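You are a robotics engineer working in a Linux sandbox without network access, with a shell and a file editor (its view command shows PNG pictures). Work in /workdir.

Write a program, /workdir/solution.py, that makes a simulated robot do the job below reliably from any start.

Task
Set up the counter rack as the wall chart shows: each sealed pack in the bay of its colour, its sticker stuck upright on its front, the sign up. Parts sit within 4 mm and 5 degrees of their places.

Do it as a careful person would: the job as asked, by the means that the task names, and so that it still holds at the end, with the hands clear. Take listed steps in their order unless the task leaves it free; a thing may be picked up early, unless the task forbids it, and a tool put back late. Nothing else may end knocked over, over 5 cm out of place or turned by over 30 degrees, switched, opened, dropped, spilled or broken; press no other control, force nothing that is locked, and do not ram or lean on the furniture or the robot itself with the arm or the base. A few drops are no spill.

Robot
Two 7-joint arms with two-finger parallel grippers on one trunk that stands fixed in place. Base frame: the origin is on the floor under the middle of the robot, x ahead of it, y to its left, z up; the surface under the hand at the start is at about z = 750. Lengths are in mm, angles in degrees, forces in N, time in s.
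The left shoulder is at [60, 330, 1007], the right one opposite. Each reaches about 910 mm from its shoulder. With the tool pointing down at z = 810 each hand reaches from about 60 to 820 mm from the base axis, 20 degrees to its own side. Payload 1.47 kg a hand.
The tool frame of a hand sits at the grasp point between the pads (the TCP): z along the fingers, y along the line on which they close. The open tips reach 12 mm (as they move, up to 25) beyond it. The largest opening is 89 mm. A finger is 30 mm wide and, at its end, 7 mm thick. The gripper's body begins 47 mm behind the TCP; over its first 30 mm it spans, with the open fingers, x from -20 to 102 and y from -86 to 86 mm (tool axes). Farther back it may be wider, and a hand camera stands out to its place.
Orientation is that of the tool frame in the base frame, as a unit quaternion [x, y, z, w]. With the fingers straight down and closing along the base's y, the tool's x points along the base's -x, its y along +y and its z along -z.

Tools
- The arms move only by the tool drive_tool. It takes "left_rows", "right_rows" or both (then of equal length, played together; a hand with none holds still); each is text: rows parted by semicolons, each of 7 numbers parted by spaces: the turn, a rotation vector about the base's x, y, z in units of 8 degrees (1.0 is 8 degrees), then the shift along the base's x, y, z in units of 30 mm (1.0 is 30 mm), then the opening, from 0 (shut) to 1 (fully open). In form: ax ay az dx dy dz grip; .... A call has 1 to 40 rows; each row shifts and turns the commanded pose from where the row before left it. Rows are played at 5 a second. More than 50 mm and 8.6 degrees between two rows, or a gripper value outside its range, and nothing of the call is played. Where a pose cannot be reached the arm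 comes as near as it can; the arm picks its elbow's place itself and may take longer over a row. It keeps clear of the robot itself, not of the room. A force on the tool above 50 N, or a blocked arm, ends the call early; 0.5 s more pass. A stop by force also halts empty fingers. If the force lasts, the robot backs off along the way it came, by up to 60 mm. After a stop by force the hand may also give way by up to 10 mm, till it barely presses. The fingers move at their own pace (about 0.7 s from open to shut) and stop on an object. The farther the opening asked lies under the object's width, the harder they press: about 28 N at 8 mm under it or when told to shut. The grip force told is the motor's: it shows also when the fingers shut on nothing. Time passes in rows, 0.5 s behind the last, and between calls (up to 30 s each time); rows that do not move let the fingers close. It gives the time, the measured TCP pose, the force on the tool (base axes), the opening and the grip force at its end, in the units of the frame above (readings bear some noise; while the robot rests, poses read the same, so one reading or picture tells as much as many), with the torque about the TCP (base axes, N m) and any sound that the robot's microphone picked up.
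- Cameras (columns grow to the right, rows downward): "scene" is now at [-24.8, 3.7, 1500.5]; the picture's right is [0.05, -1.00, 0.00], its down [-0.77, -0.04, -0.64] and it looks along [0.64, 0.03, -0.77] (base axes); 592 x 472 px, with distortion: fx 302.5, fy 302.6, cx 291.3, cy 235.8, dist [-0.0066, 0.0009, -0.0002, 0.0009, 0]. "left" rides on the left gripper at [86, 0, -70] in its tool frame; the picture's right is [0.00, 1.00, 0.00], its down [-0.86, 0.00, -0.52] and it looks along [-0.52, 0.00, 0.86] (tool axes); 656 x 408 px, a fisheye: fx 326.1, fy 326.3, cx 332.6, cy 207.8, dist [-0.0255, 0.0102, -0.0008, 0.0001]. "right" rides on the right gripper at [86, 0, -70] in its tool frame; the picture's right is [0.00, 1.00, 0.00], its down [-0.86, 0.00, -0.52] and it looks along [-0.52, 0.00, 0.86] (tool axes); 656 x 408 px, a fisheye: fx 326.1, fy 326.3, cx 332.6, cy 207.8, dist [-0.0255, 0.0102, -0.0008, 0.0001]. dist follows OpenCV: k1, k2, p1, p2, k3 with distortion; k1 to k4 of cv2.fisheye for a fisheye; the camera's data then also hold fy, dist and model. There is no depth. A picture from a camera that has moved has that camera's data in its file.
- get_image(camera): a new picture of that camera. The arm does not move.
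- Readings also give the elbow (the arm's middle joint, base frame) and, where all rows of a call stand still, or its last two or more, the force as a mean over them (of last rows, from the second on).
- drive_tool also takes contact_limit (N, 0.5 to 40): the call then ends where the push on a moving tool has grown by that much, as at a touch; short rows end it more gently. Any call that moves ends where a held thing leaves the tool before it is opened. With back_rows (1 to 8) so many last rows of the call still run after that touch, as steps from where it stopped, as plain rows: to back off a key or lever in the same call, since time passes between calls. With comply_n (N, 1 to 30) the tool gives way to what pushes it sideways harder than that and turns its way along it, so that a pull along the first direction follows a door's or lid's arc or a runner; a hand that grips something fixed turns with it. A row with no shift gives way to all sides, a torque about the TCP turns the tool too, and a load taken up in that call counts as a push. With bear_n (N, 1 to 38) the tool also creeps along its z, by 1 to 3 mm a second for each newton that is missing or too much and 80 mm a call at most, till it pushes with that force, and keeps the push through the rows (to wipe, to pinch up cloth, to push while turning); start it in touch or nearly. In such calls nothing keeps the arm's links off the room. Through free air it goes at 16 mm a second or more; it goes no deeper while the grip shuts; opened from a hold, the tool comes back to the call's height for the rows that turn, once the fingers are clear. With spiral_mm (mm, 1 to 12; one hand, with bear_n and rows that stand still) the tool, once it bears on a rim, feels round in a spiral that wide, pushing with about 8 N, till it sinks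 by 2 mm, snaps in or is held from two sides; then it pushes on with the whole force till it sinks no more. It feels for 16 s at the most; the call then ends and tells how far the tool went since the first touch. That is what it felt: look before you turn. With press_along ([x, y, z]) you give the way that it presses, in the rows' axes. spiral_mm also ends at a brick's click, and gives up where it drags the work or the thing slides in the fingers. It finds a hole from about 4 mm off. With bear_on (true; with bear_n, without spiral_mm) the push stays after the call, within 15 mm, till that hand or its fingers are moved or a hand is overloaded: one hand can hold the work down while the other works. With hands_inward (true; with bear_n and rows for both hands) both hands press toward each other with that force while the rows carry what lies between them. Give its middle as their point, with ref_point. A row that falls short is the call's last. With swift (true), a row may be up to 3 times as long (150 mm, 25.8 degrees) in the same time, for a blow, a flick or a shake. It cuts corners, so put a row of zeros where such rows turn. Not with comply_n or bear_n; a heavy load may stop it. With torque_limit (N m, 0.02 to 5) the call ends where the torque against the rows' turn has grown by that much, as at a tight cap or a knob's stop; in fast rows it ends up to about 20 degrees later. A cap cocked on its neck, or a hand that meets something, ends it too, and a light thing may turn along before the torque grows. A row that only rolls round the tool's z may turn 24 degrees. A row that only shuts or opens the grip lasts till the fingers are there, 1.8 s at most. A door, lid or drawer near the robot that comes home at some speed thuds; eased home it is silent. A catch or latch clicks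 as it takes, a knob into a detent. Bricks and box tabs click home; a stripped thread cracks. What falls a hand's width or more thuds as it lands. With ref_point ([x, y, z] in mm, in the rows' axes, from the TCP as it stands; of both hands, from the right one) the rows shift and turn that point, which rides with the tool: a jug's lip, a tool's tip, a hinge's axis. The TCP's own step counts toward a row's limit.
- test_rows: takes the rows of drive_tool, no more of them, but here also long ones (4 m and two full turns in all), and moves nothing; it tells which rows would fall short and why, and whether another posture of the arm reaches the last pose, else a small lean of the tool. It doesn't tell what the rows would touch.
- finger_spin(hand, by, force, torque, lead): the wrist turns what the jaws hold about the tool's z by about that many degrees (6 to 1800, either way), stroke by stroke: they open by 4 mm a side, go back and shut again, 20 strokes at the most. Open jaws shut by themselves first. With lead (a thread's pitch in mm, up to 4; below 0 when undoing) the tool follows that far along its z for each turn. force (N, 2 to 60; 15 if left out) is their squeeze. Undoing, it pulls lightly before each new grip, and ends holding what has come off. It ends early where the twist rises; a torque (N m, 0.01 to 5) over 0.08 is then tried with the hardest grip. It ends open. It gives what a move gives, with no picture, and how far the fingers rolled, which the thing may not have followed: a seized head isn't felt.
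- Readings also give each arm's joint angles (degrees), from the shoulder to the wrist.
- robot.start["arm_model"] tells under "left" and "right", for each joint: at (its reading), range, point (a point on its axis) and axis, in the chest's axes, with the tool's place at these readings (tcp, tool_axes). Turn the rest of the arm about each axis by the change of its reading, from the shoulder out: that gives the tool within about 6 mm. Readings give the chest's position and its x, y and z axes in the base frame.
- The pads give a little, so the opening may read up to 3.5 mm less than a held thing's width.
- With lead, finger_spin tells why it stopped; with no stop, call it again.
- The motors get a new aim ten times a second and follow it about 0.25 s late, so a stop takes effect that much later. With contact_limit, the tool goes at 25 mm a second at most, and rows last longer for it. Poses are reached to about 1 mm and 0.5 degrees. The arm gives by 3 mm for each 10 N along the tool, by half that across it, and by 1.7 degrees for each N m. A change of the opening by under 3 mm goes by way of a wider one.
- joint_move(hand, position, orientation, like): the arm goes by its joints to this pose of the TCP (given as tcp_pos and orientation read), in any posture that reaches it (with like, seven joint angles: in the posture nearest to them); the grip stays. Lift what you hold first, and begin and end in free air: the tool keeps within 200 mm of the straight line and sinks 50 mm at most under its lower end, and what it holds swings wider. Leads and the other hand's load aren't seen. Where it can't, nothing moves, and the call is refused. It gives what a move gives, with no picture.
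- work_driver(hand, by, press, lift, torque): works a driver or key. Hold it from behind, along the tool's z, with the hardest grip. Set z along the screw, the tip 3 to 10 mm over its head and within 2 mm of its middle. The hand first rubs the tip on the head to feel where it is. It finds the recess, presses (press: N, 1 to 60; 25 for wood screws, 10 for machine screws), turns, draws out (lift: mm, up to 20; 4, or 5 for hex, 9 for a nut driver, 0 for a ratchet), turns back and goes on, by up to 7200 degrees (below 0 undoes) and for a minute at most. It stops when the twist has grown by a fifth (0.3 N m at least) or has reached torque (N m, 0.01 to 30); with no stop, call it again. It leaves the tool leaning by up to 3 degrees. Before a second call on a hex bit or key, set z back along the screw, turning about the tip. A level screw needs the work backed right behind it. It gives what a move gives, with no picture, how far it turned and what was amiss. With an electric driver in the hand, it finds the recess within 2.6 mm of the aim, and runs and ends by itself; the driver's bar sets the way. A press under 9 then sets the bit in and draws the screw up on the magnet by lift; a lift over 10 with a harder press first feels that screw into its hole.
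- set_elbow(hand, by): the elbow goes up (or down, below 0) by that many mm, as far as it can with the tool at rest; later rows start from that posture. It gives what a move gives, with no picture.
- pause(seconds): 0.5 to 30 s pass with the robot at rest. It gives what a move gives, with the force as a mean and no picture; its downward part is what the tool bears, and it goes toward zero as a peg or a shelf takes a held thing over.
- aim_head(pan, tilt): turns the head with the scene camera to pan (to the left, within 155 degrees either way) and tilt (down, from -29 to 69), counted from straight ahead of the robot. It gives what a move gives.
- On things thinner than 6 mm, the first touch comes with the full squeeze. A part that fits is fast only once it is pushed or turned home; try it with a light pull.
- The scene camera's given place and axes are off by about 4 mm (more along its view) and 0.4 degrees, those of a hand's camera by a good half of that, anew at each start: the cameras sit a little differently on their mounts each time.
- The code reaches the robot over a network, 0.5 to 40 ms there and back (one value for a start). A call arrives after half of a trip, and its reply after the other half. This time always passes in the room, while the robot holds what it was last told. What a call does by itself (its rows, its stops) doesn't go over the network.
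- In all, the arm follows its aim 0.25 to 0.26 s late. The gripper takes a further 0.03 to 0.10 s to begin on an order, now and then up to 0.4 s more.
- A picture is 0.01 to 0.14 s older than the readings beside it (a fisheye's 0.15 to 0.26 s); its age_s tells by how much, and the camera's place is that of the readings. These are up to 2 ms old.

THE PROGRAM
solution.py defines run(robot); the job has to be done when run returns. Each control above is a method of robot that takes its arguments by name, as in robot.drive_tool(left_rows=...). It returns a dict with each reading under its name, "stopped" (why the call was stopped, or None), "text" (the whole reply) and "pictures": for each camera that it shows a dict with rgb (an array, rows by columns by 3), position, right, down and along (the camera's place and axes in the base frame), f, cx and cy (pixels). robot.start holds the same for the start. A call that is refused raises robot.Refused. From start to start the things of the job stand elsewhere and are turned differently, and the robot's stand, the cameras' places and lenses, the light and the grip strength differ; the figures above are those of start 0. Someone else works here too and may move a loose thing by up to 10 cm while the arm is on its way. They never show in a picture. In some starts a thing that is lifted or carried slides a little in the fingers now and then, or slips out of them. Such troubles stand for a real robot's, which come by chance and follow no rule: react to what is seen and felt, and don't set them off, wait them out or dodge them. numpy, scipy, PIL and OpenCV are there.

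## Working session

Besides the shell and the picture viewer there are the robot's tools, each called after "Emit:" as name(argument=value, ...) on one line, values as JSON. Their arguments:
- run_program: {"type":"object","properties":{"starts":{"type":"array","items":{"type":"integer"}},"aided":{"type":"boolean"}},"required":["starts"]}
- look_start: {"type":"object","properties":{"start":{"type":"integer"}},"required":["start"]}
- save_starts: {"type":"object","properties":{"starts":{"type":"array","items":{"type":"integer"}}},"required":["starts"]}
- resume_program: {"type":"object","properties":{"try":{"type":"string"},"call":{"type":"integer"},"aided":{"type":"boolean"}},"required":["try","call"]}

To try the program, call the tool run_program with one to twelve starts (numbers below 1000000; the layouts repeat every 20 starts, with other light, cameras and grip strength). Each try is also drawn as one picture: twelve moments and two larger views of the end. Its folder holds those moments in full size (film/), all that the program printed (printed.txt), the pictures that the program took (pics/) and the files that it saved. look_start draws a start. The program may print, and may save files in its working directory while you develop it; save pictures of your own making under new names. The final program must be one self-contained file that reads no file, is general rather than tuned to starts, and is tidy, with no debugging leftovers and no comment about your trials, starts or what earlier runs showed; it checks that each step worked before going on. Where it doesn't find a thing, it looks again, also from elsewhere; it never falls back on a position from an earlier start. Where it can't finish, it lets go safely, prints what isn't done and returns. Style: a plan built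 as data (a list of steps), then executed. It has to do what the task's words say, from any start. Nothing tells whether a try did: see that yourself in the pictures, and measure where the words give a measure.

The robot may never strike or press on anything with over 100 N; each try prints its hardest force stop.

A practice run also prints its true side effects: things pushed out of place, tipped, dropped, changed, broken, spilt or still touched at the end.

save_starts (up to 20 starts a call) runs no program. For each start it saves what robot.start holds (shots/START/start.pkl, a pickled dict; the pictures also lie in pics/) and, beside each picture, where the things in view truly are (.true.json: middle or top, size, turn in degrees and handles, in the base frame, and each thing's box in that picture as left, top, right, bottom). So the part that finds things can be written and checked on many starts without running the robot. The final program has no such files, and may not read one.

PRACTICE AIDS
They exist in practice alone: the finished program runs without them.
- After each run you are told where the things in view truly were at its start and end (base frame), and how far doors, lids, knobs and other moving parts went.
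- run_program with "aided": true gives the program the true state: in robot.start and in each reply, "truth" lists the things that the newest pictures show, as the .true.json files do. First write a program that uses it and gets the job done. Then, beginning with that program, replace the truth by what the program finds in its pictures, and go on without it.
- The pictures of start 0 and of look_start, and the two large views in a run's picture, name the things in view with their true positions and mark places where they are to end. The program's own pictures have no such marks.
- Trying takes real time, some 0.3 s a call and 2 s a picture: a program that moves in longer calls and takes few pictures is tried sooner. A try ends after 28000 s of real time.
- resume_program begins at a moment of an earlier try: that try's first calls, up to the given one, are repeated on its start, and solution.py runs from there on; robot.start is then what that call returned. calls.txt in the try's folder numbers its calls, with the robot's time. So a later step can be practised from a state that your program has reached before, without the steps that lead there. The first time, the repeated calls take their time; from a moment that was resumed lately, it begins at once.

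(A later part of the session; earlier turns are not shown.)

```bash
cd /workdir && ls && cat mk.sh && cat tmp/cfg.py tmp/drop2.py && wc -l src/*.py
```

```text
__pycache__
crop.py
dev.py
devtail.py
devtail_old.py
e1.py
e2.py
e3.py
ed.py
kin.py
lib.py
mk.sh
mont.py
pics
py
runs
shots
solution.py
src
start0
tmp
vis.py
x1.py
x10.py
x11.py
x12.py
x13.py
x14.py
x2.py
x3.py
x4.py
x5.py
x6.py
x7.py
x8.py
x9.py
x_common.py
xa.py
#!/bin/bash
cd /workdir
if [ -z "$1" ]; then cat src/[a-z]_*.py > solution.py; else cat src/[a-z]_*.py devtail.py "$@" > solution.py; fi
python3 -m py_compile solution.py
DROPS={"Sign":1}; TOPPLE=True; LATEST=30

def cheat(S):
    import random
    random.seed(int(S.start['left_tcp_pos'][0]*10+S.start['right_wrist_force'][0]*10)); done={}
    Labeller.stick=lambda *a:None
    old=Hand.move
    def move(h,*goals,**k):
        key=h.load and (h.load.name if not isinstance(h.load,Post) else id(h.load))
        if len(goals)>12 and type(h.load) in HANDLING and 'install' in [f.name for f in traceback.extract_stack()[-2:]] and done.get(key,0)<DROPS.get(type(h.load).__name__,0):
            done[key]=done.get(key,0)+1
            poses=between([h.aim,*goals],16,8.2); poses=poses[:random.randint(8,min(len(poses),LATEST))]
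            if type(h.load) is Sign and TOPPLE:
                poses=poses[:random.randint(5,9)]; e=poses[-1]; ax=(e*h.hold).x
                poses+=between([e,Pose(e.p,turn(ax,random.choice((-1,1))*45)@e.R)],16,8.2)+[]
                poses+=[poses[-1]]*3
            rows=h._rows(poses)[h.side+'_rows'].split(';'); w=min(1,(h.width+14)/89)
            rows=rows[:-3]+[r.rsplit(' ',1)[0]+' %.3f'%w for r in rows[-3:]]
            h._note(h.robot.drive_tool(**{h.side+'_rows':';'.join(rows)}),poses[-1],8); h.opening=w*89
            log('E DROP',h.load.name,len(rows),h.load.pose.p.round())
            raise Trouble('dropped')
        return old(h,*goals,**k)
    Hand.move=move
  269 src/a_base.py
  137 src/b_hand.py
  355 src/c_things.py
  167 src/d_control.py
  216 src/e_cell.py
  291 src/f_parts.py
  153 src/g_stickers.py
   65 src/z_run.py
 1653 total
```

```bash
cd /workdir && cat src/a_base.py src/b_hand.py
```

```text
"""Sets up the counter rack as the wall chart shows: the packs in their bays, a sticker on each, the posts, the sign.

The hand cameras find each thing by its colours, then fit a model of it to its edges. The job is a list of steps (see
`Job.plan`); each step checks its own result, and one that goes wrong is begun anew after a fresh look over the table.
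"""
import copy
import itertools
from collections import namedtuple
from functools import cached_property

import cv2
import numpy as np
from scipy import ndimage
from scipy.spatial import ConvexHull
from scipy.spatial.transform import Rotation

# ---------------------------------------------------------------- geometry (mm, degrees)

X, Y, Z = np.eye(3)
TABLE = 750.0


def unit(v):
    v = np.asarray(v, float)
    return v / np.linalg.norm(v)


def turn(axis, degrees):
    return Rotation.from_rotvec(unit(axis) * np.radians(degrees)).as_matrix()


def rotvec(matrix):
    return Rotation.from_matrix(matrix).as_rotvec(degrees=True)


def axes_from(z, y):
    """The right-handed axes with this z, and with a y as near to the given one as can be."""
    z = unit(z)
    y = unit(y - z * (np.asarray(y) @ z))
    return np.column_stack([np.cross(y, z), y, z])


class Pose:
    """A place and a set of axes. `a * b` chains two poses; `a(points)` carries points out of a's frame."""

    def __init__(self, p=(0, 0, 0), R=np.eye(3)):
        self.p, self.R = np.array(p, float), np.array(R, float)

    def __mul__(self, other):
        return Pose(self(other.p), self.R @ other.R)

    def __call__(self, points):
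        return np.asarray(points, float) @ self.R.T + self.p

    def inverse(self):
        return Pose(-self.R.T @ self.p, self.R.T)

    def shifted(self, by):
        return Pose(self.p + by, self.R)

    def nudged(self, by):
        """Shifted by by[:3] and turned by the rotation vector by[3:], both in its own axes."""
        return self * Pose(by[:3], Rotation.from_rotvec(by[3:], degrees=True).as_matrix())

    def toward(self, other, share):
        """That share of the straight way to another pose."""
        spin = Rotation.from_rotvec(share * rotvec(other.R @ self.R.T), degrees=True)
        return Pose(self.p + share * (other.p - self.p), spin.as_matrix() @ self.R)

    def gap(self, other):
        """Distance and angle to another pose."""
        return np.linalg.norm(self.p - other.p), np.linalg.norm(rotvec(self.R.T @ other.R))

    x = property(lambda self: self.R[:, 0])
    y = property(lambda self: self.R[:, 1])
    z = property(lambda self: self.R[:, 2])
    is_level = property(lambda self: self.R[2, 2] > 0.9999)


HALF_TURN = Pose(R=turn(Z, 180))


def flat(x, y, z, yaw):
    return Pose((x, y, z), turn(Z, yaw))


def grid(xs, ys, zs):
    return np.stack(np.meshgrid(xs, ys, zs), -1).reshape(-1, 3).astype(float)


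def between(poses, step, swing):
    """The poses on the straight ways from each of these to the next, at most `step` and `swing` apart."""
    way = []
    for start, end in zip(poses, poses[1:]):
        count = int(np.ceil(max(1, *np.divide(start.gap(end), (step, swing))) - 1e-6))
        way += [start.toward(end, k / count) for k in range(1, count + 1)]
    return way


def thinned(path, most):
    """At most so many of the poses, evenly spread, with the first and the last."""
    return [path[k] for k in np.linspace(0, len(path) - 1, min(most, len(path))).round().astype(int)]


# ---------------------------------------------------------------- cameras

GREY = 128.0


def tint_of(rgb):
    """Brightness, red against green, and yellow against blue, on a log scale: a shadow changes only the first."""
    level = np.log((np.asarray(rgb, np.float32) + 10) / (GREY + 10))
    return np.stack([level.mean(-1), level[..., 0] - level[..., 1], level[..., :2].mean(-1) - level[..., 2]], -1)


class View:
    """A picture with its lens and its camera's pose (x right, y down, z along the view).

    Its colours are scaled so that the table's colour, as this camera shows it, becomes a neutral grey."""

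    def __init__(self, picture, mount_error=Pose(), table_colour=GREY):
        u, _, vt = np.linalg.svd(np.column_stack([picture[k] for k in ("right", "down", "along")]))
        self.pose = Pose(picture["position"], u @ vt) * mount_error
        self.rgb = (picture["rgb"] * (GREY / np.asarray(table_colour))).astype(np.float32)
        self.focal = np.array([picture["f"], picture.get("fy", picture["f"])])
        self.centre = np.array([picture["cx"], picture["cy"]])
        self.dist = np.asarray(picture.get("dist", np.zeros(5)), float)
        self.fisheye = picture.get("model") == "fisheye"
        rows, columns = np.indices(self.rgb.shape[:2])
        off_centre = np.hypot(columns - self.centre[0], rows - self.centre[1]) / self.focal[0]
        self.clear = (off_centre < (1.04 if self.fisheye else np.inf)).astype(np.uint8)

    @cached_property
    def tint(self):
        return tint_of(cv2.GaussianBlur(self.rgb, (0, 0), 1.0))

    def _bend(self, angle):
        return np.polyval([*self.dist[3::-1], 1], angle * angle)

    def project(self, points):
        q = (np.asarray(points, float) - self.pose.p) @ self.pose.R
        if self.fisheye:
            radius = np.hypot(q[..., 0], q[..., 1]) + 1e-9
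            angle = np.arctan2(radius, q[..., 2])
            xy = q[..., :2] * (angle * self._bend(angle) / radius)[..., None]
        else:
            xy = q[..., :2] / np.maximum(q[..., 2:], 1e-3)
            r2 = np.minimum((xy * xy).sum(-1, keepdims=True), 4)
            xy = xy * (1 + r2 * (self.dist[0] + r2 * self.dist[1]))
        return self.centre + self.focal * xy

    def sample(self, image, pixels, mode=cv2.INTER_LINEAR):
        pixels = np.asarray(pixels, np.float32)
        shape = pixels.shape[:-1]
        sheet = pixels.reshape(-1, shape[-1], 2)
        return cv2.remap(image, sheet, None, mode).reshape(shape + image.shape[2:])

    def sees(self, pixels):
        return self.sample(self.clear, pixels, cv2.INTER_NEAREST) > 0

    def without(self, solids):
        """This view with all that these solids cover blanked out."""
        view = copy.copy(self)
        view.clear = self.clear.copy()
        for solid in solids:
            points = solid.skin(10)
            ahead = points - self.pose.p
            points = points[ahead @ self.pose.z > 0.35 * np.linalg.norm(ahead, axis=1)]
            if len(points) > 2:
                outline = cv2.convexHull(np.round(self.project(points)).astype(np.int32))
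                cv2.polylines(cv2.fillConvexPoly(view.clear, outline, 0), [outline], True, 0, 3)
        return view

    def table_colour(self):
        """The table is the bluest thing that covers much of the work area."""
        pixels = self.project(grid(np.arange(450, 760, 8), np.arange(-450, 260, 8), TABLE))
        colours = self.sample(self.rgb, pixels)[self.sees(pixels)]
        colours = colours[colours.min(1) > 0.5 * np.median(colours)]
        blueness = colours[:, 2] / colours[:, :2].mean(1)
        low, high = np.percentile(blueness, (45, 85))
        return np.median(colours[(blueness >= low) & (blueness <= high)], axis=0)


# ---------------------------------------------------------------- fitting models to edges

class Edges:
    """Short straight pieces of a model's edges, each with the colour step expected across it."""

    def __init__(self, lines, piece=10.0):
        """lines: (start, end, direction to the outside, colour step from the outside to the inside)."""
        rows = []
        for start, end, outward, step in lines:
            start, end = np.asarray(start, float), np.asarray(end, float)
            count = max(1, round(np.linalg.norm(end - start) / piece))
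            half = (end - start) / (2 * count)
            rows += [(start + (2 * i + 1) * half, half, unit(outward), unit(step)) for i in range(count)]
        self.middle, self.half, self.outward, self.step = (np.array(c) for c in zip(*rows))


def match_edges(view, pose, edges, reach, weakest):
    """Seeks each piece up to `reach` pixels to either side. Gives its pixel, its normal, and if it was seen and found."""
    along = np.linspace(-0.8, 0.8, 5)[:, None]
    pixels = view.project(pose(edges.middle[:, None] + edges.half[:, None] * along))
    normal = (pixels[:, -1] - pixels[:, 0]) @ [[0, 1], [-1, 0]]
    normal /= np.linalg.norm(normal, axis=1, keepdims=True) + 1e-9
    outward = view.project(pose(edges.middle + edges.outward)) - pixels[:, 2]
    normal *= np.where((normal * outward).sum(1) < 0, -1, 1)[:, None]
    offsets = np.arange(-reach - 2, reach + 2.1, 0.5)
    strips = pixels[:, :, None] + normal[:, None, None] * offsets[:, None]
    profile = np.einsum("npoc,nc->no", view.sample(view.rgb, strips), edges.step) / len(along)
    slope = -2 * ndimage.gaussian_filter1d(profile, 1.6, axis=1, order=1, mode="nearest")
    clear = ndimage.minimum_filter1d(view.sees(strips).all(1), 9, axis=1)
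    peak = (slope >= np.roll(slope, 1, 1)) & (slope >= np.roll(slope, -1, 1)) & clear & (abs(offsets) <= reach)
    score = np.where(peak, slope, 0) / (1 + (offsets / reach) ** 2)
    best = np.clip(score.argmax(1), 1, len(offsets) - 2)
    before, top, after = (slope[np.arange(len(best)), best + k] for k in (-1, 0, 1))
    shift = offsets[best] + 0.25 * np.clip((after - before) / (2 * top - before - after + 1e-9), -1, 1)
    found = (score.max(1) > 0) & (top > weakest)
    return pixels[:, 2] + normal * shift[:, None], normal, clear[:, len(offsets) // 2], found


def at_least_usual(shown):
    """How much each pose shows, for taking means: a pose gains nothing by showing more or less than the others."""
    return np.maximum(shown, np.median(shown, axis=0))


def edge_support(view, poses, edges, depth):
    """For each pose, how well the colours `depth` mm to both sides of the edges show the expected steps, from -1 to 1."""
    points = np.stack([edges.middle - depth * edges.outward, edges.middle + depth * edges.outward])
    pixels = view.project(np.array([pose(points) for pose in poses]))
    colours = view.sample(view.rgb, pixels)
    steps = np.tanh(np.einsum("pnc,nc->pn", colours[:, 0] - colours[:, 1], edges.step) / 20)
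    seen = view.sees(pixels).all(1)
    return (steps * seen).sum(1) / (at_least_usual(seen.sum(1)) + 1)


def fit_edges(views, edges_for, pose, freedom, reaches=(8, 5, 3, 2), weakest=2.5, roughness=0.0):
    """Moves `pose` till the model's edges lie on the pictures'.

    edges_for(view, pose) gives the edges that this view can show; freedom is how far the pose may be
    off along and about each of its own axes. Reaches and misses count in pixels or, where that is more,
    in the model's roughness (mm). Gives the pose and the share of seen pieces that agree."""
    freedom = np.asarray(freedom, float)
    free = np.flatnonzero(freedom)
    change = np.zeros(6)
    for reach in reaches:
        now = pose.nudged(change)
        matches, seen = [], 0
        for view in views:
            edges = edges_for(view, now)
            grain = max(1, roughness * view.focal[0] / np.median(np.linalg.norm(now(edges.middle) - view.pose.p, axis=1)))
            pixel, normal, visible, found = match_edges(view, now, edges, round(reach * grain), weakest)
            matches.append((view, edges.middle[found], pixel[found], normal[found] / grain))
            seen += (visible | found).sum()

        def misses(by):
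            moved = pose.nudged(by)
            return np.concatenate([((v.project(moved(m)) - px) * n).sum(1) for v, m, px, n in matches])

        if len(misses(change)) < 4:
            return now, 0.0
        slopes = np.column_stack([(misses(change + 0.1 * np.eye(6)[k]) - misses(change)) / 0.1 for k in free])
        for width in (reach, reach / 2, reach / 4, reach / 4):
            miss = misses(change)
            weighted = slopes.T / (1 + (miss / width) ** 2)
            prior = 1 / freedom[free] ** 2
            change[free] -= np.linalg.solve(weighted @ slopes + np.diag(prior), weighted @ miss + prior * change[free])
    return pose.nudged(change), (abs(misses(change)) < 1.2).sum() / max(seen, 8)


# ---------------------------------------------------------------- solids and the room between them

class Box:
    def __init__(self, pose, low, high):
        self.pose = pose * Pose(np.add(low, high) / 2)
        self.half = np.abs(np.subtract(high, low)) / 2

    def carried(self, pose):
        return Box(pose * self.pose, -self.half, self.half)

    def distance(self, points):
        """How far points lie outside (above 0) or inside (below 0)."""
        beyond = np.abs((points - self.pose.p) @ self.pose.R) - self.half
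        return np.linalg.norm(np.maximum(beyond, 0), axis=-1) + np.minimum(beyond.max(-1), 0)

    def skin(self, spacing):
        """Points all over its faces."""
        steps = [np.linspace(-h, h, int(np.ceil(2 * h / spacing)) + 1) for h in self.half]
        points = grid(*steps)
        return self.pose(points[(np.abs(points) > self.half - 1e-6).any(1)])

    def outline(self, eye, step):
        """The lines of its outline as seen from the eye, for `Edges`."""
        eye, axes, lines = self.pose.inverse()(eye), np.eye(3), []
        for along in range(3):
            for first, second in ((1, 1), (1, -1), (-1, 1), (-1, -1)):
                normals = first * axes[along - 1], second * axes[along - 2]
                facing = [eye @ normal > self.half @ abs(normal) for normal in normals]
                if facing[0] != facing[1]:
                    middle, reach = self.half * sum(normals), (self.half[along] - 2) * axes[along]
                    lines.append((self.pose(middle - reach), self.pose(middle + reach), self.pose.R @ sum(normals), step))
        return lines


class Drum:
    """An upright cylinder that stands on the origin of its pose."""

    def __init__(self, pose, radius, height):
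        self.pose, self.radius, self.height = pose, radius, height

    def carried(self, pose):
        return Drum(pose * self.pose, self.radius, self.height)

    def distance(self, points):
        points = points - self.pose.p
        beyond = np.stack([np.hypot(points[:, 0], points[:, 1]) - self.radius, points[:, 2] - self.height], -1)
        return np.linalg.norm(np.maximum(beyond, 0), axis=-1) + np.minimum(beyond.max(-1), 0)

    def skin(self, spacing):
        return self.pose(np.vstack([ring(self.radius, z, int(7 * self.radius / spacing)) for z in (0, self.height)]))


def ring(radius, z, count):
    angles = np.linspace(0, 2 * np.pi, count, endpoint=False)
    return np.column_stack([radius * np.cos(angles), radius * np.sin(angles), np.full(count, z)])


def rod(start, end, width, depth):
    """A box from start to end; its width lies as near to x as can be."""
    length = np.linalg.norm(np.subtract(end, start))
    return Box(Pose(start, axes_from(np.subtract(end, start), X)), (-depth / 2, -width / 2, 0), (depth / 2, width / 2, length))


def room(points, solids):
    """The least distance from the points to the solids."""
    return min((solid.distance(points).min() for solid in solids), default=np.inf)


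# ---------------------------------------------------------------- the hand's shape

MOUNT = Pose((85.5, 0, -70), axes_from((-0.5167, 0, 0.8562), (-0.8562, 0, -0.5167)))
FULL_OPENING = 89.0
DARKER = (-1, -1, -1)


def tip_reach(opening):
    """How far the fingertips stand beyond the TCP; they swing on links of 55 mm."""
    return np.sqrt(55 ** 2 - (35.5 - (FULL_OPENING - opening) / 2) ** 2) - 30


def finger_solids(opening):
    y, z = opening / 2, tip_reach(opening)
    return [Box(Pose(), (-15, side * y, z - back), (15, side * (y + thick), z - short))
            for side in (1, -1) for short, back, thick in ((0, 11, 7), (11, 42, 12))]


def body_solids(opening):
    """All of the hand but the fingers: knuckles, palm, camera and wrist."""
    y, z = opening / 2, tip_reach(opening)
    wide, back = np.interp(opening, (0, 64, 89), (55, 74, 82)), np.interp(opening, (0, 64, 89), (42, 56, 67))
    knuckles = [rod((0, side * (y + 10), z - 40), (0, side * wide, 3 - back), 18, 17) for side in (1, -1)]
    return knuckles + [Box(Pose(), (-9, -wide, -back - 10), (9, wide, -back)), Box(Pose(), (-24, -49, -150), (32, 49, -47)),
                       Box(Pose(), (-55, -20, -120), (-24, 20, -80)), Box(MOUNT, (-13, -13, -22), (13, 13, 6)),
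                       rod((32, 0, -122), (80, 0, -88), 12, 12), Box(Pose(), (-42, -45, -260), (42, 45, -150))]


def hand_solids(opening):
    return finger_solids(opening) + body_solids(opening)


def skin_of(solids, spacing=12):
    return np.vstack([solid.skin(spacing) for solid in solids])


def leaning_grasp(tip, toward, lean, width):
    """The tool with its fingertips at `tip`, leaning from the vertical toward a direction, its camera on the upper side."""
    z = turn(np.cross(Z, toward), lean) @ -Z
    return Pose(tip - tip_reach(width) * z, axes_from(z, np.cross(Z, toward)))


def viewpoint(target, along, distance):
    """The tool's pose from which its camera looks along a direction at the target, from under the fingers."""
    along = unit(along)
    return Pose(target - distance * along, axes_from(along, Z)) * MOUNT.inverse()


def finger_edges(opening):
    y, z = opening / 2, tip_reach(opening)
    lines = []
    for side in (np.array([1, 1, 1]), np.array([1, -1, 1])):
        lines += [(side * (-15, y + 0.15, z - 24), side * (-15, y + 0.15, z - 4), -side * Y, DARKER),
                  (side * (-11, y + 1, z), side * (11, y + 1, z), -side * Y, DARKER),
                  (side * (15, y + 3, z - 2.3), side * (15, y + 6, z - 2.3), Z, DARKER),
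                  (side * (15, y + 7.1, z - 14), side * (15, y + 7.1, z - 3), side * Y, DARKER),
                  (side * (15, y + 8, z - 36), side * (15, y + 8, z - 21), side * Y, DARKER)]
    return Edges(lines, 3.5)


def mount_error_from(picture, opening):
    """Where the camera truly sits against its given place, judged by the fingers' outline; and how well that fits."""
    view = View(picture)
    view.pose, view.rgb = Pose(), 30 * np.log(view.rgb + 25)
    edges = finger_edges(opening)
    tool, quality = fit_edges([view], lambda *_: edges, MOUNT.inverse(), (5, 5, 5, 0, 0, 0), (14, 10, 5, 3, 2))
    return MOUNT.inverse() * tool.inverse(), quality
```

```bash
cd /workdir && cat src/c_things.py
```

```text
# ---------------------------------------------------------------- finding things by their colours

TABLE_TOP, WOOD, NAVY = (120, 120, 120), (98, 71, 40), (38, 49, 52)
LINER, WHITE = (141, 137, 97), (158, 155, 133)
BRIGHTER = (1, 1, 1)


def colour_step(outside, inside):
    """The step between two colours, less the part of it that a shadow on the outside would make as well."""
    return np.subtract(inside, outside) * 0.15 + inside - unit(outside) * (unit(outside) @ inside)


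class Pattern:
    """Groups of points on and around a thing, each group with the colour expected there. The first is the thing's own."""

    def __init__(self, *groups):
        self.points = np.vstack([points for points, _ in groups])
        index = np.concatenate([[k] * len(points) for k, (points, _) in enumerate(groups)])
        self.tint = tint_of([colour for _, colour in groups])[index]
        self.spread = (0.35, 0.06, 0.11) + np.abs(self.tint) * (0, 0.12, 0.15)
        self.shares = np.eye(len(groups))[index] / np.bincount(index)

    def likeness(self, views, points):
        """From 0 to 1, for each set of its points in the base frame. What no view shows counts as poor."""
        alike, shown = 0.05, 0.15
        for view in views:
            pixels = view.project(points)
            seen = view.sees(pixels)
            miss = view.sample(view.tint, pixels) - self.tint
            weight = seen * self.shares.sum(1) + 1e-9
            miss[..., 0] -= np.clip(np.average(miss[..., 0], -1, weight), -0.8, 0.5)[..., None]
            alike = alike + (np.exp(-0.5 * ((miss / self.spread) ** 2).sum(-1)) * seen) @ self.shares
            shown = shown + seen @ self.shares
        return np.exp(np.log(alike / shown).mean(-1))

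    def stands_out(self, view, points):
        """For each set of its points, how much more of the thing's own colour shows on the thing than around it."""
        pixels = view.project(points)
        seen = view.sees(pixels)
        miss = (view.sample(view.tint, pixels) - self.tint[0]) / self.spread[0] * (0.4, 0.8, 0.6)
        alike = (np.exp(-0.5 * (miss ** 2).sum(-1)) * seen) @ self.shares / (at_least_usual(seen @ self.shares) + 0.05)
        return alike[:, 0] - alike[:, 1:].mean(1)

    def rate(self, views, places, lie):
        """The likeness at each place (x, y, yaw) on the table."""
        scores, points = [], lie(self.points)
        for batch in np.array_split(places, len(places) // 4000 + 1):
            xy = (batch[:, :1] + 1j * batch[:, 1:2]) + np.exp(1j * np.radians(batch[:, 2:])) * (points @ (1, 1j, 0))
            scores.append(self.likeness(views, np.stack(np.broadcast_arrays(xy.real, xy.imag, TABLE + points[:, 2]), -1)))
        return np.concatenate(scores)

    def search(self, views, area, lie, spacing, yaws):
        """The likeliest poses within the area (low x, low y, high x, high y), best first, each with its likeness.

        `lie` is the thing's pose over its place on the table."""
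        key = lie(self.points[0])
        spots = grid(np.arange(area[0], area[2], spacing), np.arange(area[1], area[3], spacing), TABLE + key[2])
        miss = np.full(len(spots), np.inf)
        for view in views:
            pixels = view.project(spots[:, None])
            off = np.linalg.norm((view.sample(view.tint, pixels)[:, 0] - self.tint[0]) / self.spread[0] * (0.6, 1, 1), axis=1)
            miss = np.where(view.sees(pixels)[:, 0], np.minimum(miss, off), miss)
        spots = spots[np.argsort(miss)[:min(1200, max(1, (miss < 1.8).sum()))]]
        places = np.vstack([(spots - turn(Z, yaw) @ key) * (1, 1, 0) + (0, 0, yaw) for yaw in yaws])
        scores, found = self.rate(views, places, lie), []
        for _ in range(8):
            place = places[scores.argmax()]
            scores[np.linalg.norm(places[:, :2] - place[:2], axis=1) < 6 * spacing] = 0
            for size in (4, 4, 2, 2, 1, 1):
                around = place + size * grid(*[(0, -1, 1)] * 3) * (1, 1, 0.7)
                rated = self.rate(views, around, lie)
                place = around[rated.argmax()]
            found.append((rated.max(), flat(*place[:2], TABLE, place[2]) * lie))
        return sorted(found, key=lambda item: -item[0])


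def border(x, y, z, count):
    """Points around a rectangle; x and y are its two bounds each."""
    return np.vstack([grid(np.linspace(*x, count[0] + 2)[1:-1], y, z), grid(x, np.linspace(*y, count[1] + 2)[1:-1], z)])


def rectangle(frame, x, y, step):
    """The lines around a rectangle in the xy plane of the frame, for `Edges`."""
    lines = [((x[0] + 2, y[k], 0), (x[1] - 2, y[k], 0), side * Y) for k, side in enumerate((-1, 1))]
    lines += [((x[k], y[0] + 2, 0), (x[k], y[1] - 2, 0), side * X) for k, side in enumerate((-1, 1))]
    return [(frame(start), frame(end), frame.R @ outward, step) for start, end, outward in lines]


def circle(centre, radius, count, step):
    """The lines around a level circle, for `Edges`."""
    return [(centre + point - np.cross(point, Z) * 3 / count, centre + point + np.cross(point, Z) * 3 / count, point, step)
            for point in ring(radius, 0, count)]


# ---------------------------------------------------------------- the things of the job

WORK_AREA = (270, -640, 860, 640)
DOWN = axes_from(-Z, Y)

# A flavour's colour in print, its biscuits' colour, and the colour step into the top of a biscuit.
Flavour = namedtuple("Flavour", "name ink filling hue")
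FLAVOURS = (Flavour("tart", (70, 43, 25), (58, 51, 42), (-1, -0.4, 1.1)),
            Flavour("pillow", (146, 118, 32), (96, 83, 53), (1, 0.5, -1.4)),
            Flavour("berry", (147, 76, 81), (114, 69, 71), (1, -1.3, 0.3)),
            Flavour("matcha", (60, 92, 36), (88, 116, 55), (-0.5, 1.3, -0.8)))


def both_ways(axis, *angles):
    return [turn(axis, side * angle) for angle in angles for side in (1, -1)]


class Thing:
    """Something that stands or lies on the table. Subclasses give its shape, colour pattern and edges."""
    spacing, yaws = 5, range(0, 360, 10)
    least_likeness, least_fit, piece, roughness, weakest = 0.42, 0.5, 10.0, 0.6, 2.5
    lengthwise = (0,)  # shifts from which its ends are sought
    draggable = None  # the fingertips' pose on it while it is dragged
    play = None  # along and about which of its axes it can be seen to slide in the fingers
    tilts = ()  # how it may lean on something once it has fallen
    pose, place, fallen = None, None, False  # its pose is in the base frame; its place, once it sits there, in the rack's

    def solids(self):
        return [solid.carried(self.pose) for solid in self.shape] if self.pose else []

    def cover(self):
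        """The solids that hide what lies behind it."""
        return self.solids()

    def lie(self, tilt=np.eye(3)):
        """Its pose over its place on the table, when it is tilted so."""
        return Pose(-(skin_of(self.shape, 1000) @ tilt[2]).min() * Z, tilt)

    def laid_flat(self):
        return Pose((*self.pose.p[:2], TABLE), axes_from(Z, self.pose.y)) * self.lie()

    def edges(self, view, pose):
        return Edges(self.lines(pose.inverse()(view.pose.p)), self.piece)

    def fit(self, views, pose, freedom=None, **options):
        """The pose near the given one that suits the edges in the views, and how well it does."""
        if freedom is None:
            freedom = (8, 8, 0, 0, 0, 5) if pose.is_level else (8, 8, 5, 5, 5, 5)
        return fit_edges(views, self.edges, pose, freedom, weakest=self.weakest, roughness=self.roughness, **options)

    def shown(self, views):
        """The share of it that the best of the views would show."""
        return max(view.sees(view.project(self.pose(self.pattern.points))).mean() for view in views)

    def likeness(self, views, pose):
        return self.pattern.likeness(views, pose(self.pattern.points)[None])[0]

    def judge(self, views, pose):
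        """The pose near the given one that suits the views best, and its merit: 0 where they don't show it, else up to 1."""
        pose, fit = self.confirm(views, pose)
        merit = fit * self.likeness(views, pose)
        return pose, merit if fit > self.least_fit and merit > 0.2 else 0

    def sightings(self, views, area, tilt=np.eye(3)):
        """The poses within the area that look like such a thing, the likeliest first, each with its merit."""
        for likeness, pose in self.pattern.search(views, area, self.lie(tilt), self.spacing, self.yaws):
            if likeness > self.least_likeness:
                yield self.judge(views, pose)

    def confirm(self, views, pose):
        fits = [self.fit(views, pose * Pose(shift * X)) for shift in self.lengthwise]
        return max(fits, key=lambda found: round(found[1] * self.likeness(views, found[0]), 2))


class Rack(Thing):
    """x runs along it to the right, y to its back. The backrest's frame has y up the slope and z out of it."""
    name, spacing, yaws, piece, lengthwise = "rack", 10, range(-150, -29, 6), 7.0, (0, -11, 11)
    backrest = Pose((0, 21.2, 91.3), turn(X, 60))
    fascia = Pose((0, -55.6, 22), turn(X, 90))
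    bay_middles = (-120, -40, 40, 120)
    shape = [Box(Pose(), (-164, -59, 0), (164, 59, 12)), Box(backrest, (-164, -89, -5), (164, 0, 0)),
             Box(backrest, (-164, -89, 0), (164, -61, 35)), Box(Pose(), (-164, -56, 0), (164, -50, 31))]
    pattern = Pattern((backrest(grid((0, -80, 80, -156, 156), (-10, -30, -50), 0)), WOOD),
                      (grid(np.linspace(-156, 156, 12), -47, 38), WOOD),
                      (np.vstack([backrest(grid((-174, 174), (-10, -30, -50), 0)), grid(np.linspace(-150, 150, 6), -72, 0)]), TABLE_TOP))

    def __init__(self):
        self.bays = {}

    def read_bays(self, views):
        """The middle of the bay of each flavour's colour; nothing where the colours can't be told apart."""
        misses = np.zeros((4, 4))
        for bay, middle in enumerate(self.bay_middles):
            points = (self.pose * self.backrest)(grid(middle + np.array([-12, 0, 12]), (-42, -30, -18), 0))
            for index, flavour in enumerate(FLAVOURS):
                misses[index, bay] = -Pattern((points, flavour.ink)).likeness(views, points[None])[0]
        bays = {flavour: self.bay_middles[bay] for flavour, bay in zip(FLAVOURS, misses.argmin(1))}
        return bays if len(set(bays.values())) == 4 else {}

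    def lines(self, eye):
        wood = colour_step(TABLE_TOP, WOOD)
        lines = [line for line in Box(self.backrest, (-163.4, -50, -4.5), (163.4, 0, 0)).outline(eye, wood)
                 if line[2] @ self.backrest.y > -0.1 and line[2][0] * eye[0] < 170]
        if eye[1] < -60:
            lines.append(((-160, -59.3, 3.4), (160, -59.3, 3.4), -Y - Z, wood))
        elif eye[1] < 0.18 * eye[2] - 61:
            lines.append(((-160, -59, 12), (160, -59, 12), -Y, wood))
        for flavour, middle in self.bays.items():
            step = colour_step(WOOD, flavour.ink) if flavour.name != "tart" else (-1, -1, -0.5)
            lines += rectangle(self.backrest, (middle - 22, middle + 22), (-54.5, -4.5), step)
            if eye[1] < -54.5 - 0.3 * eye[2]:
                lines += rectangle(self.fascia, (middle - 30, middle + 30), (-8.4, 8.4), step)
        return lines

    def seat(self, flavour):
        """The place of a pack that sits in its bay."""
        return self.backrest * Pose((self.bays[flavour], -27.8, 13))


class Pack(Thing):
    """y runs to its sealed end, z out of its front."""
    yaws, least_fit, roughness, weakest = range(0, 360, 12), 0.4, 0.9, 1.2
    tilts = both_ways(X, 14, 30) + both_ways(Y, 16, 34)
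    shape = [Box(Pose(), (-28, -57, -13), (28, 34, 13)), Box(Pose(), (-28, 34, -6), (28, 57, 6))]
    draggable, play, seal = Pose((0, -15, 13), DOWN), (0, 1, 1, 1, 0, 0), 45.5

    def __init__(self, flavour):
        self.flavour, self.name = flavour, f"{flavour.name} pack"
        if flavour.name == "tart":
            biscuits, filling = [(4.9, 4.1, 12.2), (-4.9, -34.5, 12.2)], ring(10, 0, 12)
            self.tops = [line for centre in biscuits for line in circle(centre, 15.2, 24, flavour.hue)]
        elif flavour.name == "pillow":
            biscuits, filling = grid((-17, 0, 17), np.arange(-46, 19, 16), 8), ring(3, 0, 2)
            self.tops = [line for centre in biscuits for line in rectangle(Pose(centre), (-7, 7), (-6.8, 6.8), flavour.hue)]
        else:
            biscuits, filling = grid((-13, 13), (-39.6, -13.6, 12.4), 9.2), ring(7, 0, 4)
            self.tops = [line for centre in biscuits for line in circle(centre, 11.5, 12, flavour.hue)]
        self.pattern = Pattern((np.vstack([centre + filling for centre in biscuits]), flavour.filling),
                               (border((-34, 34), (-62, 33), 0, (4, 6)), TABLE_TOP))

    def cover(self):
        return [Box(self.pose, (-25, -53, -11), (25, 24, 11))] if self.pose else []

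    def lines(self, eye):
        return self.tops

    def seal_contrast(self, views, pose):
        """How much more yellow than the film on both sides of it the seal's line is; a little where that isn't seen."""
        contrasts = [0.007]
        for view in views:
            pixels = view.project(pose(grid(np.linspace(-22, 22, 12), self.seal + np.arange(-8, 9), 1)).reshape(17, 12, 3))
            level, seen = view.sample(view.tint, pixels)[..., 2], view.sees(pixels).all(0)
            if seen.sum() > 5:
                ridge = level[4:-4] - np.maximum(level[:-8], level[8:])
                contrasts += [np.clip(ridge[:, seen], -0.03, 0.1).mean(1).max()] * 3
        return np.mean(contrasts)

    def confirm(self, views, pose):
        both = [self.fit(views, at) for at in (pose, pose * flat(0, -29, 0, 180))]
        return max(both, key=lambda found: self.seal_contrast(views, found[0]))


class Post(Thing):
    """x runs along it."""
    name, yaws, lengthwise, play = "post", range(0, 180, 4), (0, -10, 10), (0, 0, 1, 0, 1, 0)
    tilts = both_ways(Y, 8, 17, 27, 38)
    shape, draggable = [Box(Pose(), (-85, -7, -7), (85, 7, 7))], Pose(7 * Z, axes_from(-Z, X))
    pattern = Pattern((grid((0, *np.linspace(-78, 78, 14)), 0, 4), WOOD), (grid(np.linspace(-70, 70, 8), (-19, 19), 0), TABLE_TOP),
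                      (grid((-95, 95), (-3, 3), 0), TABLE_TOP))

    def lines(self, eye):
        step = colour_step(TABLE_TOP, WOOD)
        sides = [line for line in Box(Pose(), (-80, -7, -7), (80, 7, 7)).outline(eye, step) if not line[2][0]]
        facing, ends = Z if abs(eye[2]) > abs(eye[1]) else Y, []
        for side in (1, -1):
            corners = [side * x * X + depth * facing for x, half in ((85, 4.5), (80.5, 7)) for depth in (half, -half)]
            corner = max(corners, key=lambda point: side * (point - eye)[0] / abs((point - eye) @ facing))
            ends += [(corner - 4 * np.cross(X, facing), corner + 4 * np.cross(X, facing), side * X, step)] * 4
        return sides + ends


class Sign(Thing):
    """x runs along it, z up."""
    name, spacing, yaws, tilts = "sign", 7, range(0, 180, 4), both_ways(Y, 9, 19)
    lengthwise, play = (0, -10, 10, -20, 20), (1, 0, 1, 0, 1, 0)
    shape = [Box(Pose(), (-131.5, -11.5, -26), (131.5, 11.5, 26))]
    pattern = Pattern((grid((0, *np.linspace(-124, 124, 14)), (0, -7, 7), 26), NAVY),
                      (border((-150, 150), (-40, 40), 0, (8, 2)), TABLE_TOP))

    def lines(self, eye):
        outline = self.shape[0].outline(eye, (-1, -0.6, -0.5))
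        return outline + [line for line in outline if line[2][0]] * 2


class ToppledSign(Sign):
    """The sign on its side: x runs along its print, y to its top, z out of its face."""
    shape, tilts = [Box(Pose(), (-131.5, -26, -11.5), (131.5, 26, 11.5))], Sign.tilts + both_ways(X, 25)
    pattern = Pattern((grid((0, *np.linspace(-124, 124, 14)), (-18, 18), 11.5), NAVY),
                      (border((-150, 150), (-52, 52), 0, (8, 2)), TABLE_TOP))

    def confirm(self, views, pose):
        """Its top is told by the gap between the print's two words, which lies left of the middle."""
        pose, fit = super().confirm(views, pose)
        along = np.arange(-14, 15)
        brightness = 1e-6 * along
        for view in views:
            pixels = view.project(pose(grid(along, range(-8, 9, 2), 11.5)).reshape(-1, len(along), 3))
            brightness += view.sample(view.tint, pixels)[..., 0].mean(0) * view.sees(pixels).all()
        return pose if along[ndimage.uniform_filter1d(brightness, 5).argmin()] < 0 else pose * HALF_TURN, fit


class Stand(Thing):
    """Its origin lies under the middle of the row of stickers, which lie in the xy plane of the liner's frame."""
    name, spacing, yaws = "sticker stand", 6, range(-170, -9, 5)
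    liner = Pose(55 * Z, turn(X, 60))
    shape = [Box(liner, (-102, -46, -6), (102, 6, 0)), Box(Pose(), (-102, -29, 0), (102, 29, 12))]
    pattern = Pattern((liner(grid((0, *np.linspace(-94, 94, 12)), (-30, -38), 0)), LINER),
                      (liner(grid((-98, -50, 0, 50, 98), (-15, 0), 0)), LINER),
                      (liner(grid((-112, 112), (-35, -20, -5), 0)), TABLE_TOP))

    def lines(self, eye):
        bottom, _, *sides = rectangle(self.liner, (-101.5, 101.5), (-44, 6), colour_step(TABLE_TOP, LINER))
        return [(*bottom[:3], BRIGHTER)] + sides * 2


class Sticker(Thing):
    """x runs to the right of its print, y up, z out of its face."""
    shape, piece = [Box(Pose(), (-20, -22, -1), (20, 22, 1))], 3.0

    def __init__(self, flavour):
        self.flavour, self.name, self.on_liner = flavour, f"{flavour.name} sticker", True
        self.pattern = Pattern((grid(np.linspace(-16, 16, 5), (0, 3), 0), flavour.ink),
                               (grid(np.linspace(-14, 14, 5), (-7, -16.5), 0), WHITE))

    def lines(self, eye):
        lines = rectangle(Pose(), (-17.6, 17.6), (-18.6, -4.8), np.subtract(WHITE, self.flavour.ink))
        if self.on_liner:
            lines += rectangle(Pose(), (-20, 20), (-22, 22), np.subtract(self.flavour.ink, LINER))
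        return lines

    def seek(self, views, poses):
        """The likeliest of the poses, and its likeness."""
        scores = self.pattern.likeness(views, np.array([pose(self.pattern.points) for pose in poses]))
        return poses[scores.argmax()], scores.max()


class Bowl(Thing):
    """Its colour is so much like the table's that it is sought by its rim."""
    name, rim = "bowl", circle(68 * Z, 75, 36, np.subtract(WHITE, TABLE_TOP))
    shape = [Drum(Pose(), 76, 68)]
    pattern = Pattern((np.vstack([(0, 0, 68), ring(40, 68, 8), ring(68, 68, 20)]), WHITE), (ring(90, 68, 20), TABLE_TOP))

    def lines(self, eye):
        return self.rim

    def sightings(self, views, area):
        poses = [Pose(spot) for spot in grid(np.arange(area[0], area[2], 8), np.arange(area[1], area[3], 8), TABLE)]
        support = sum(edge_support(view, poses, Edges(self.rim, 20), 7) for view in views)
        return (self.judge(views, poses[k]) for k in np.argsort(-support)[:6])
```

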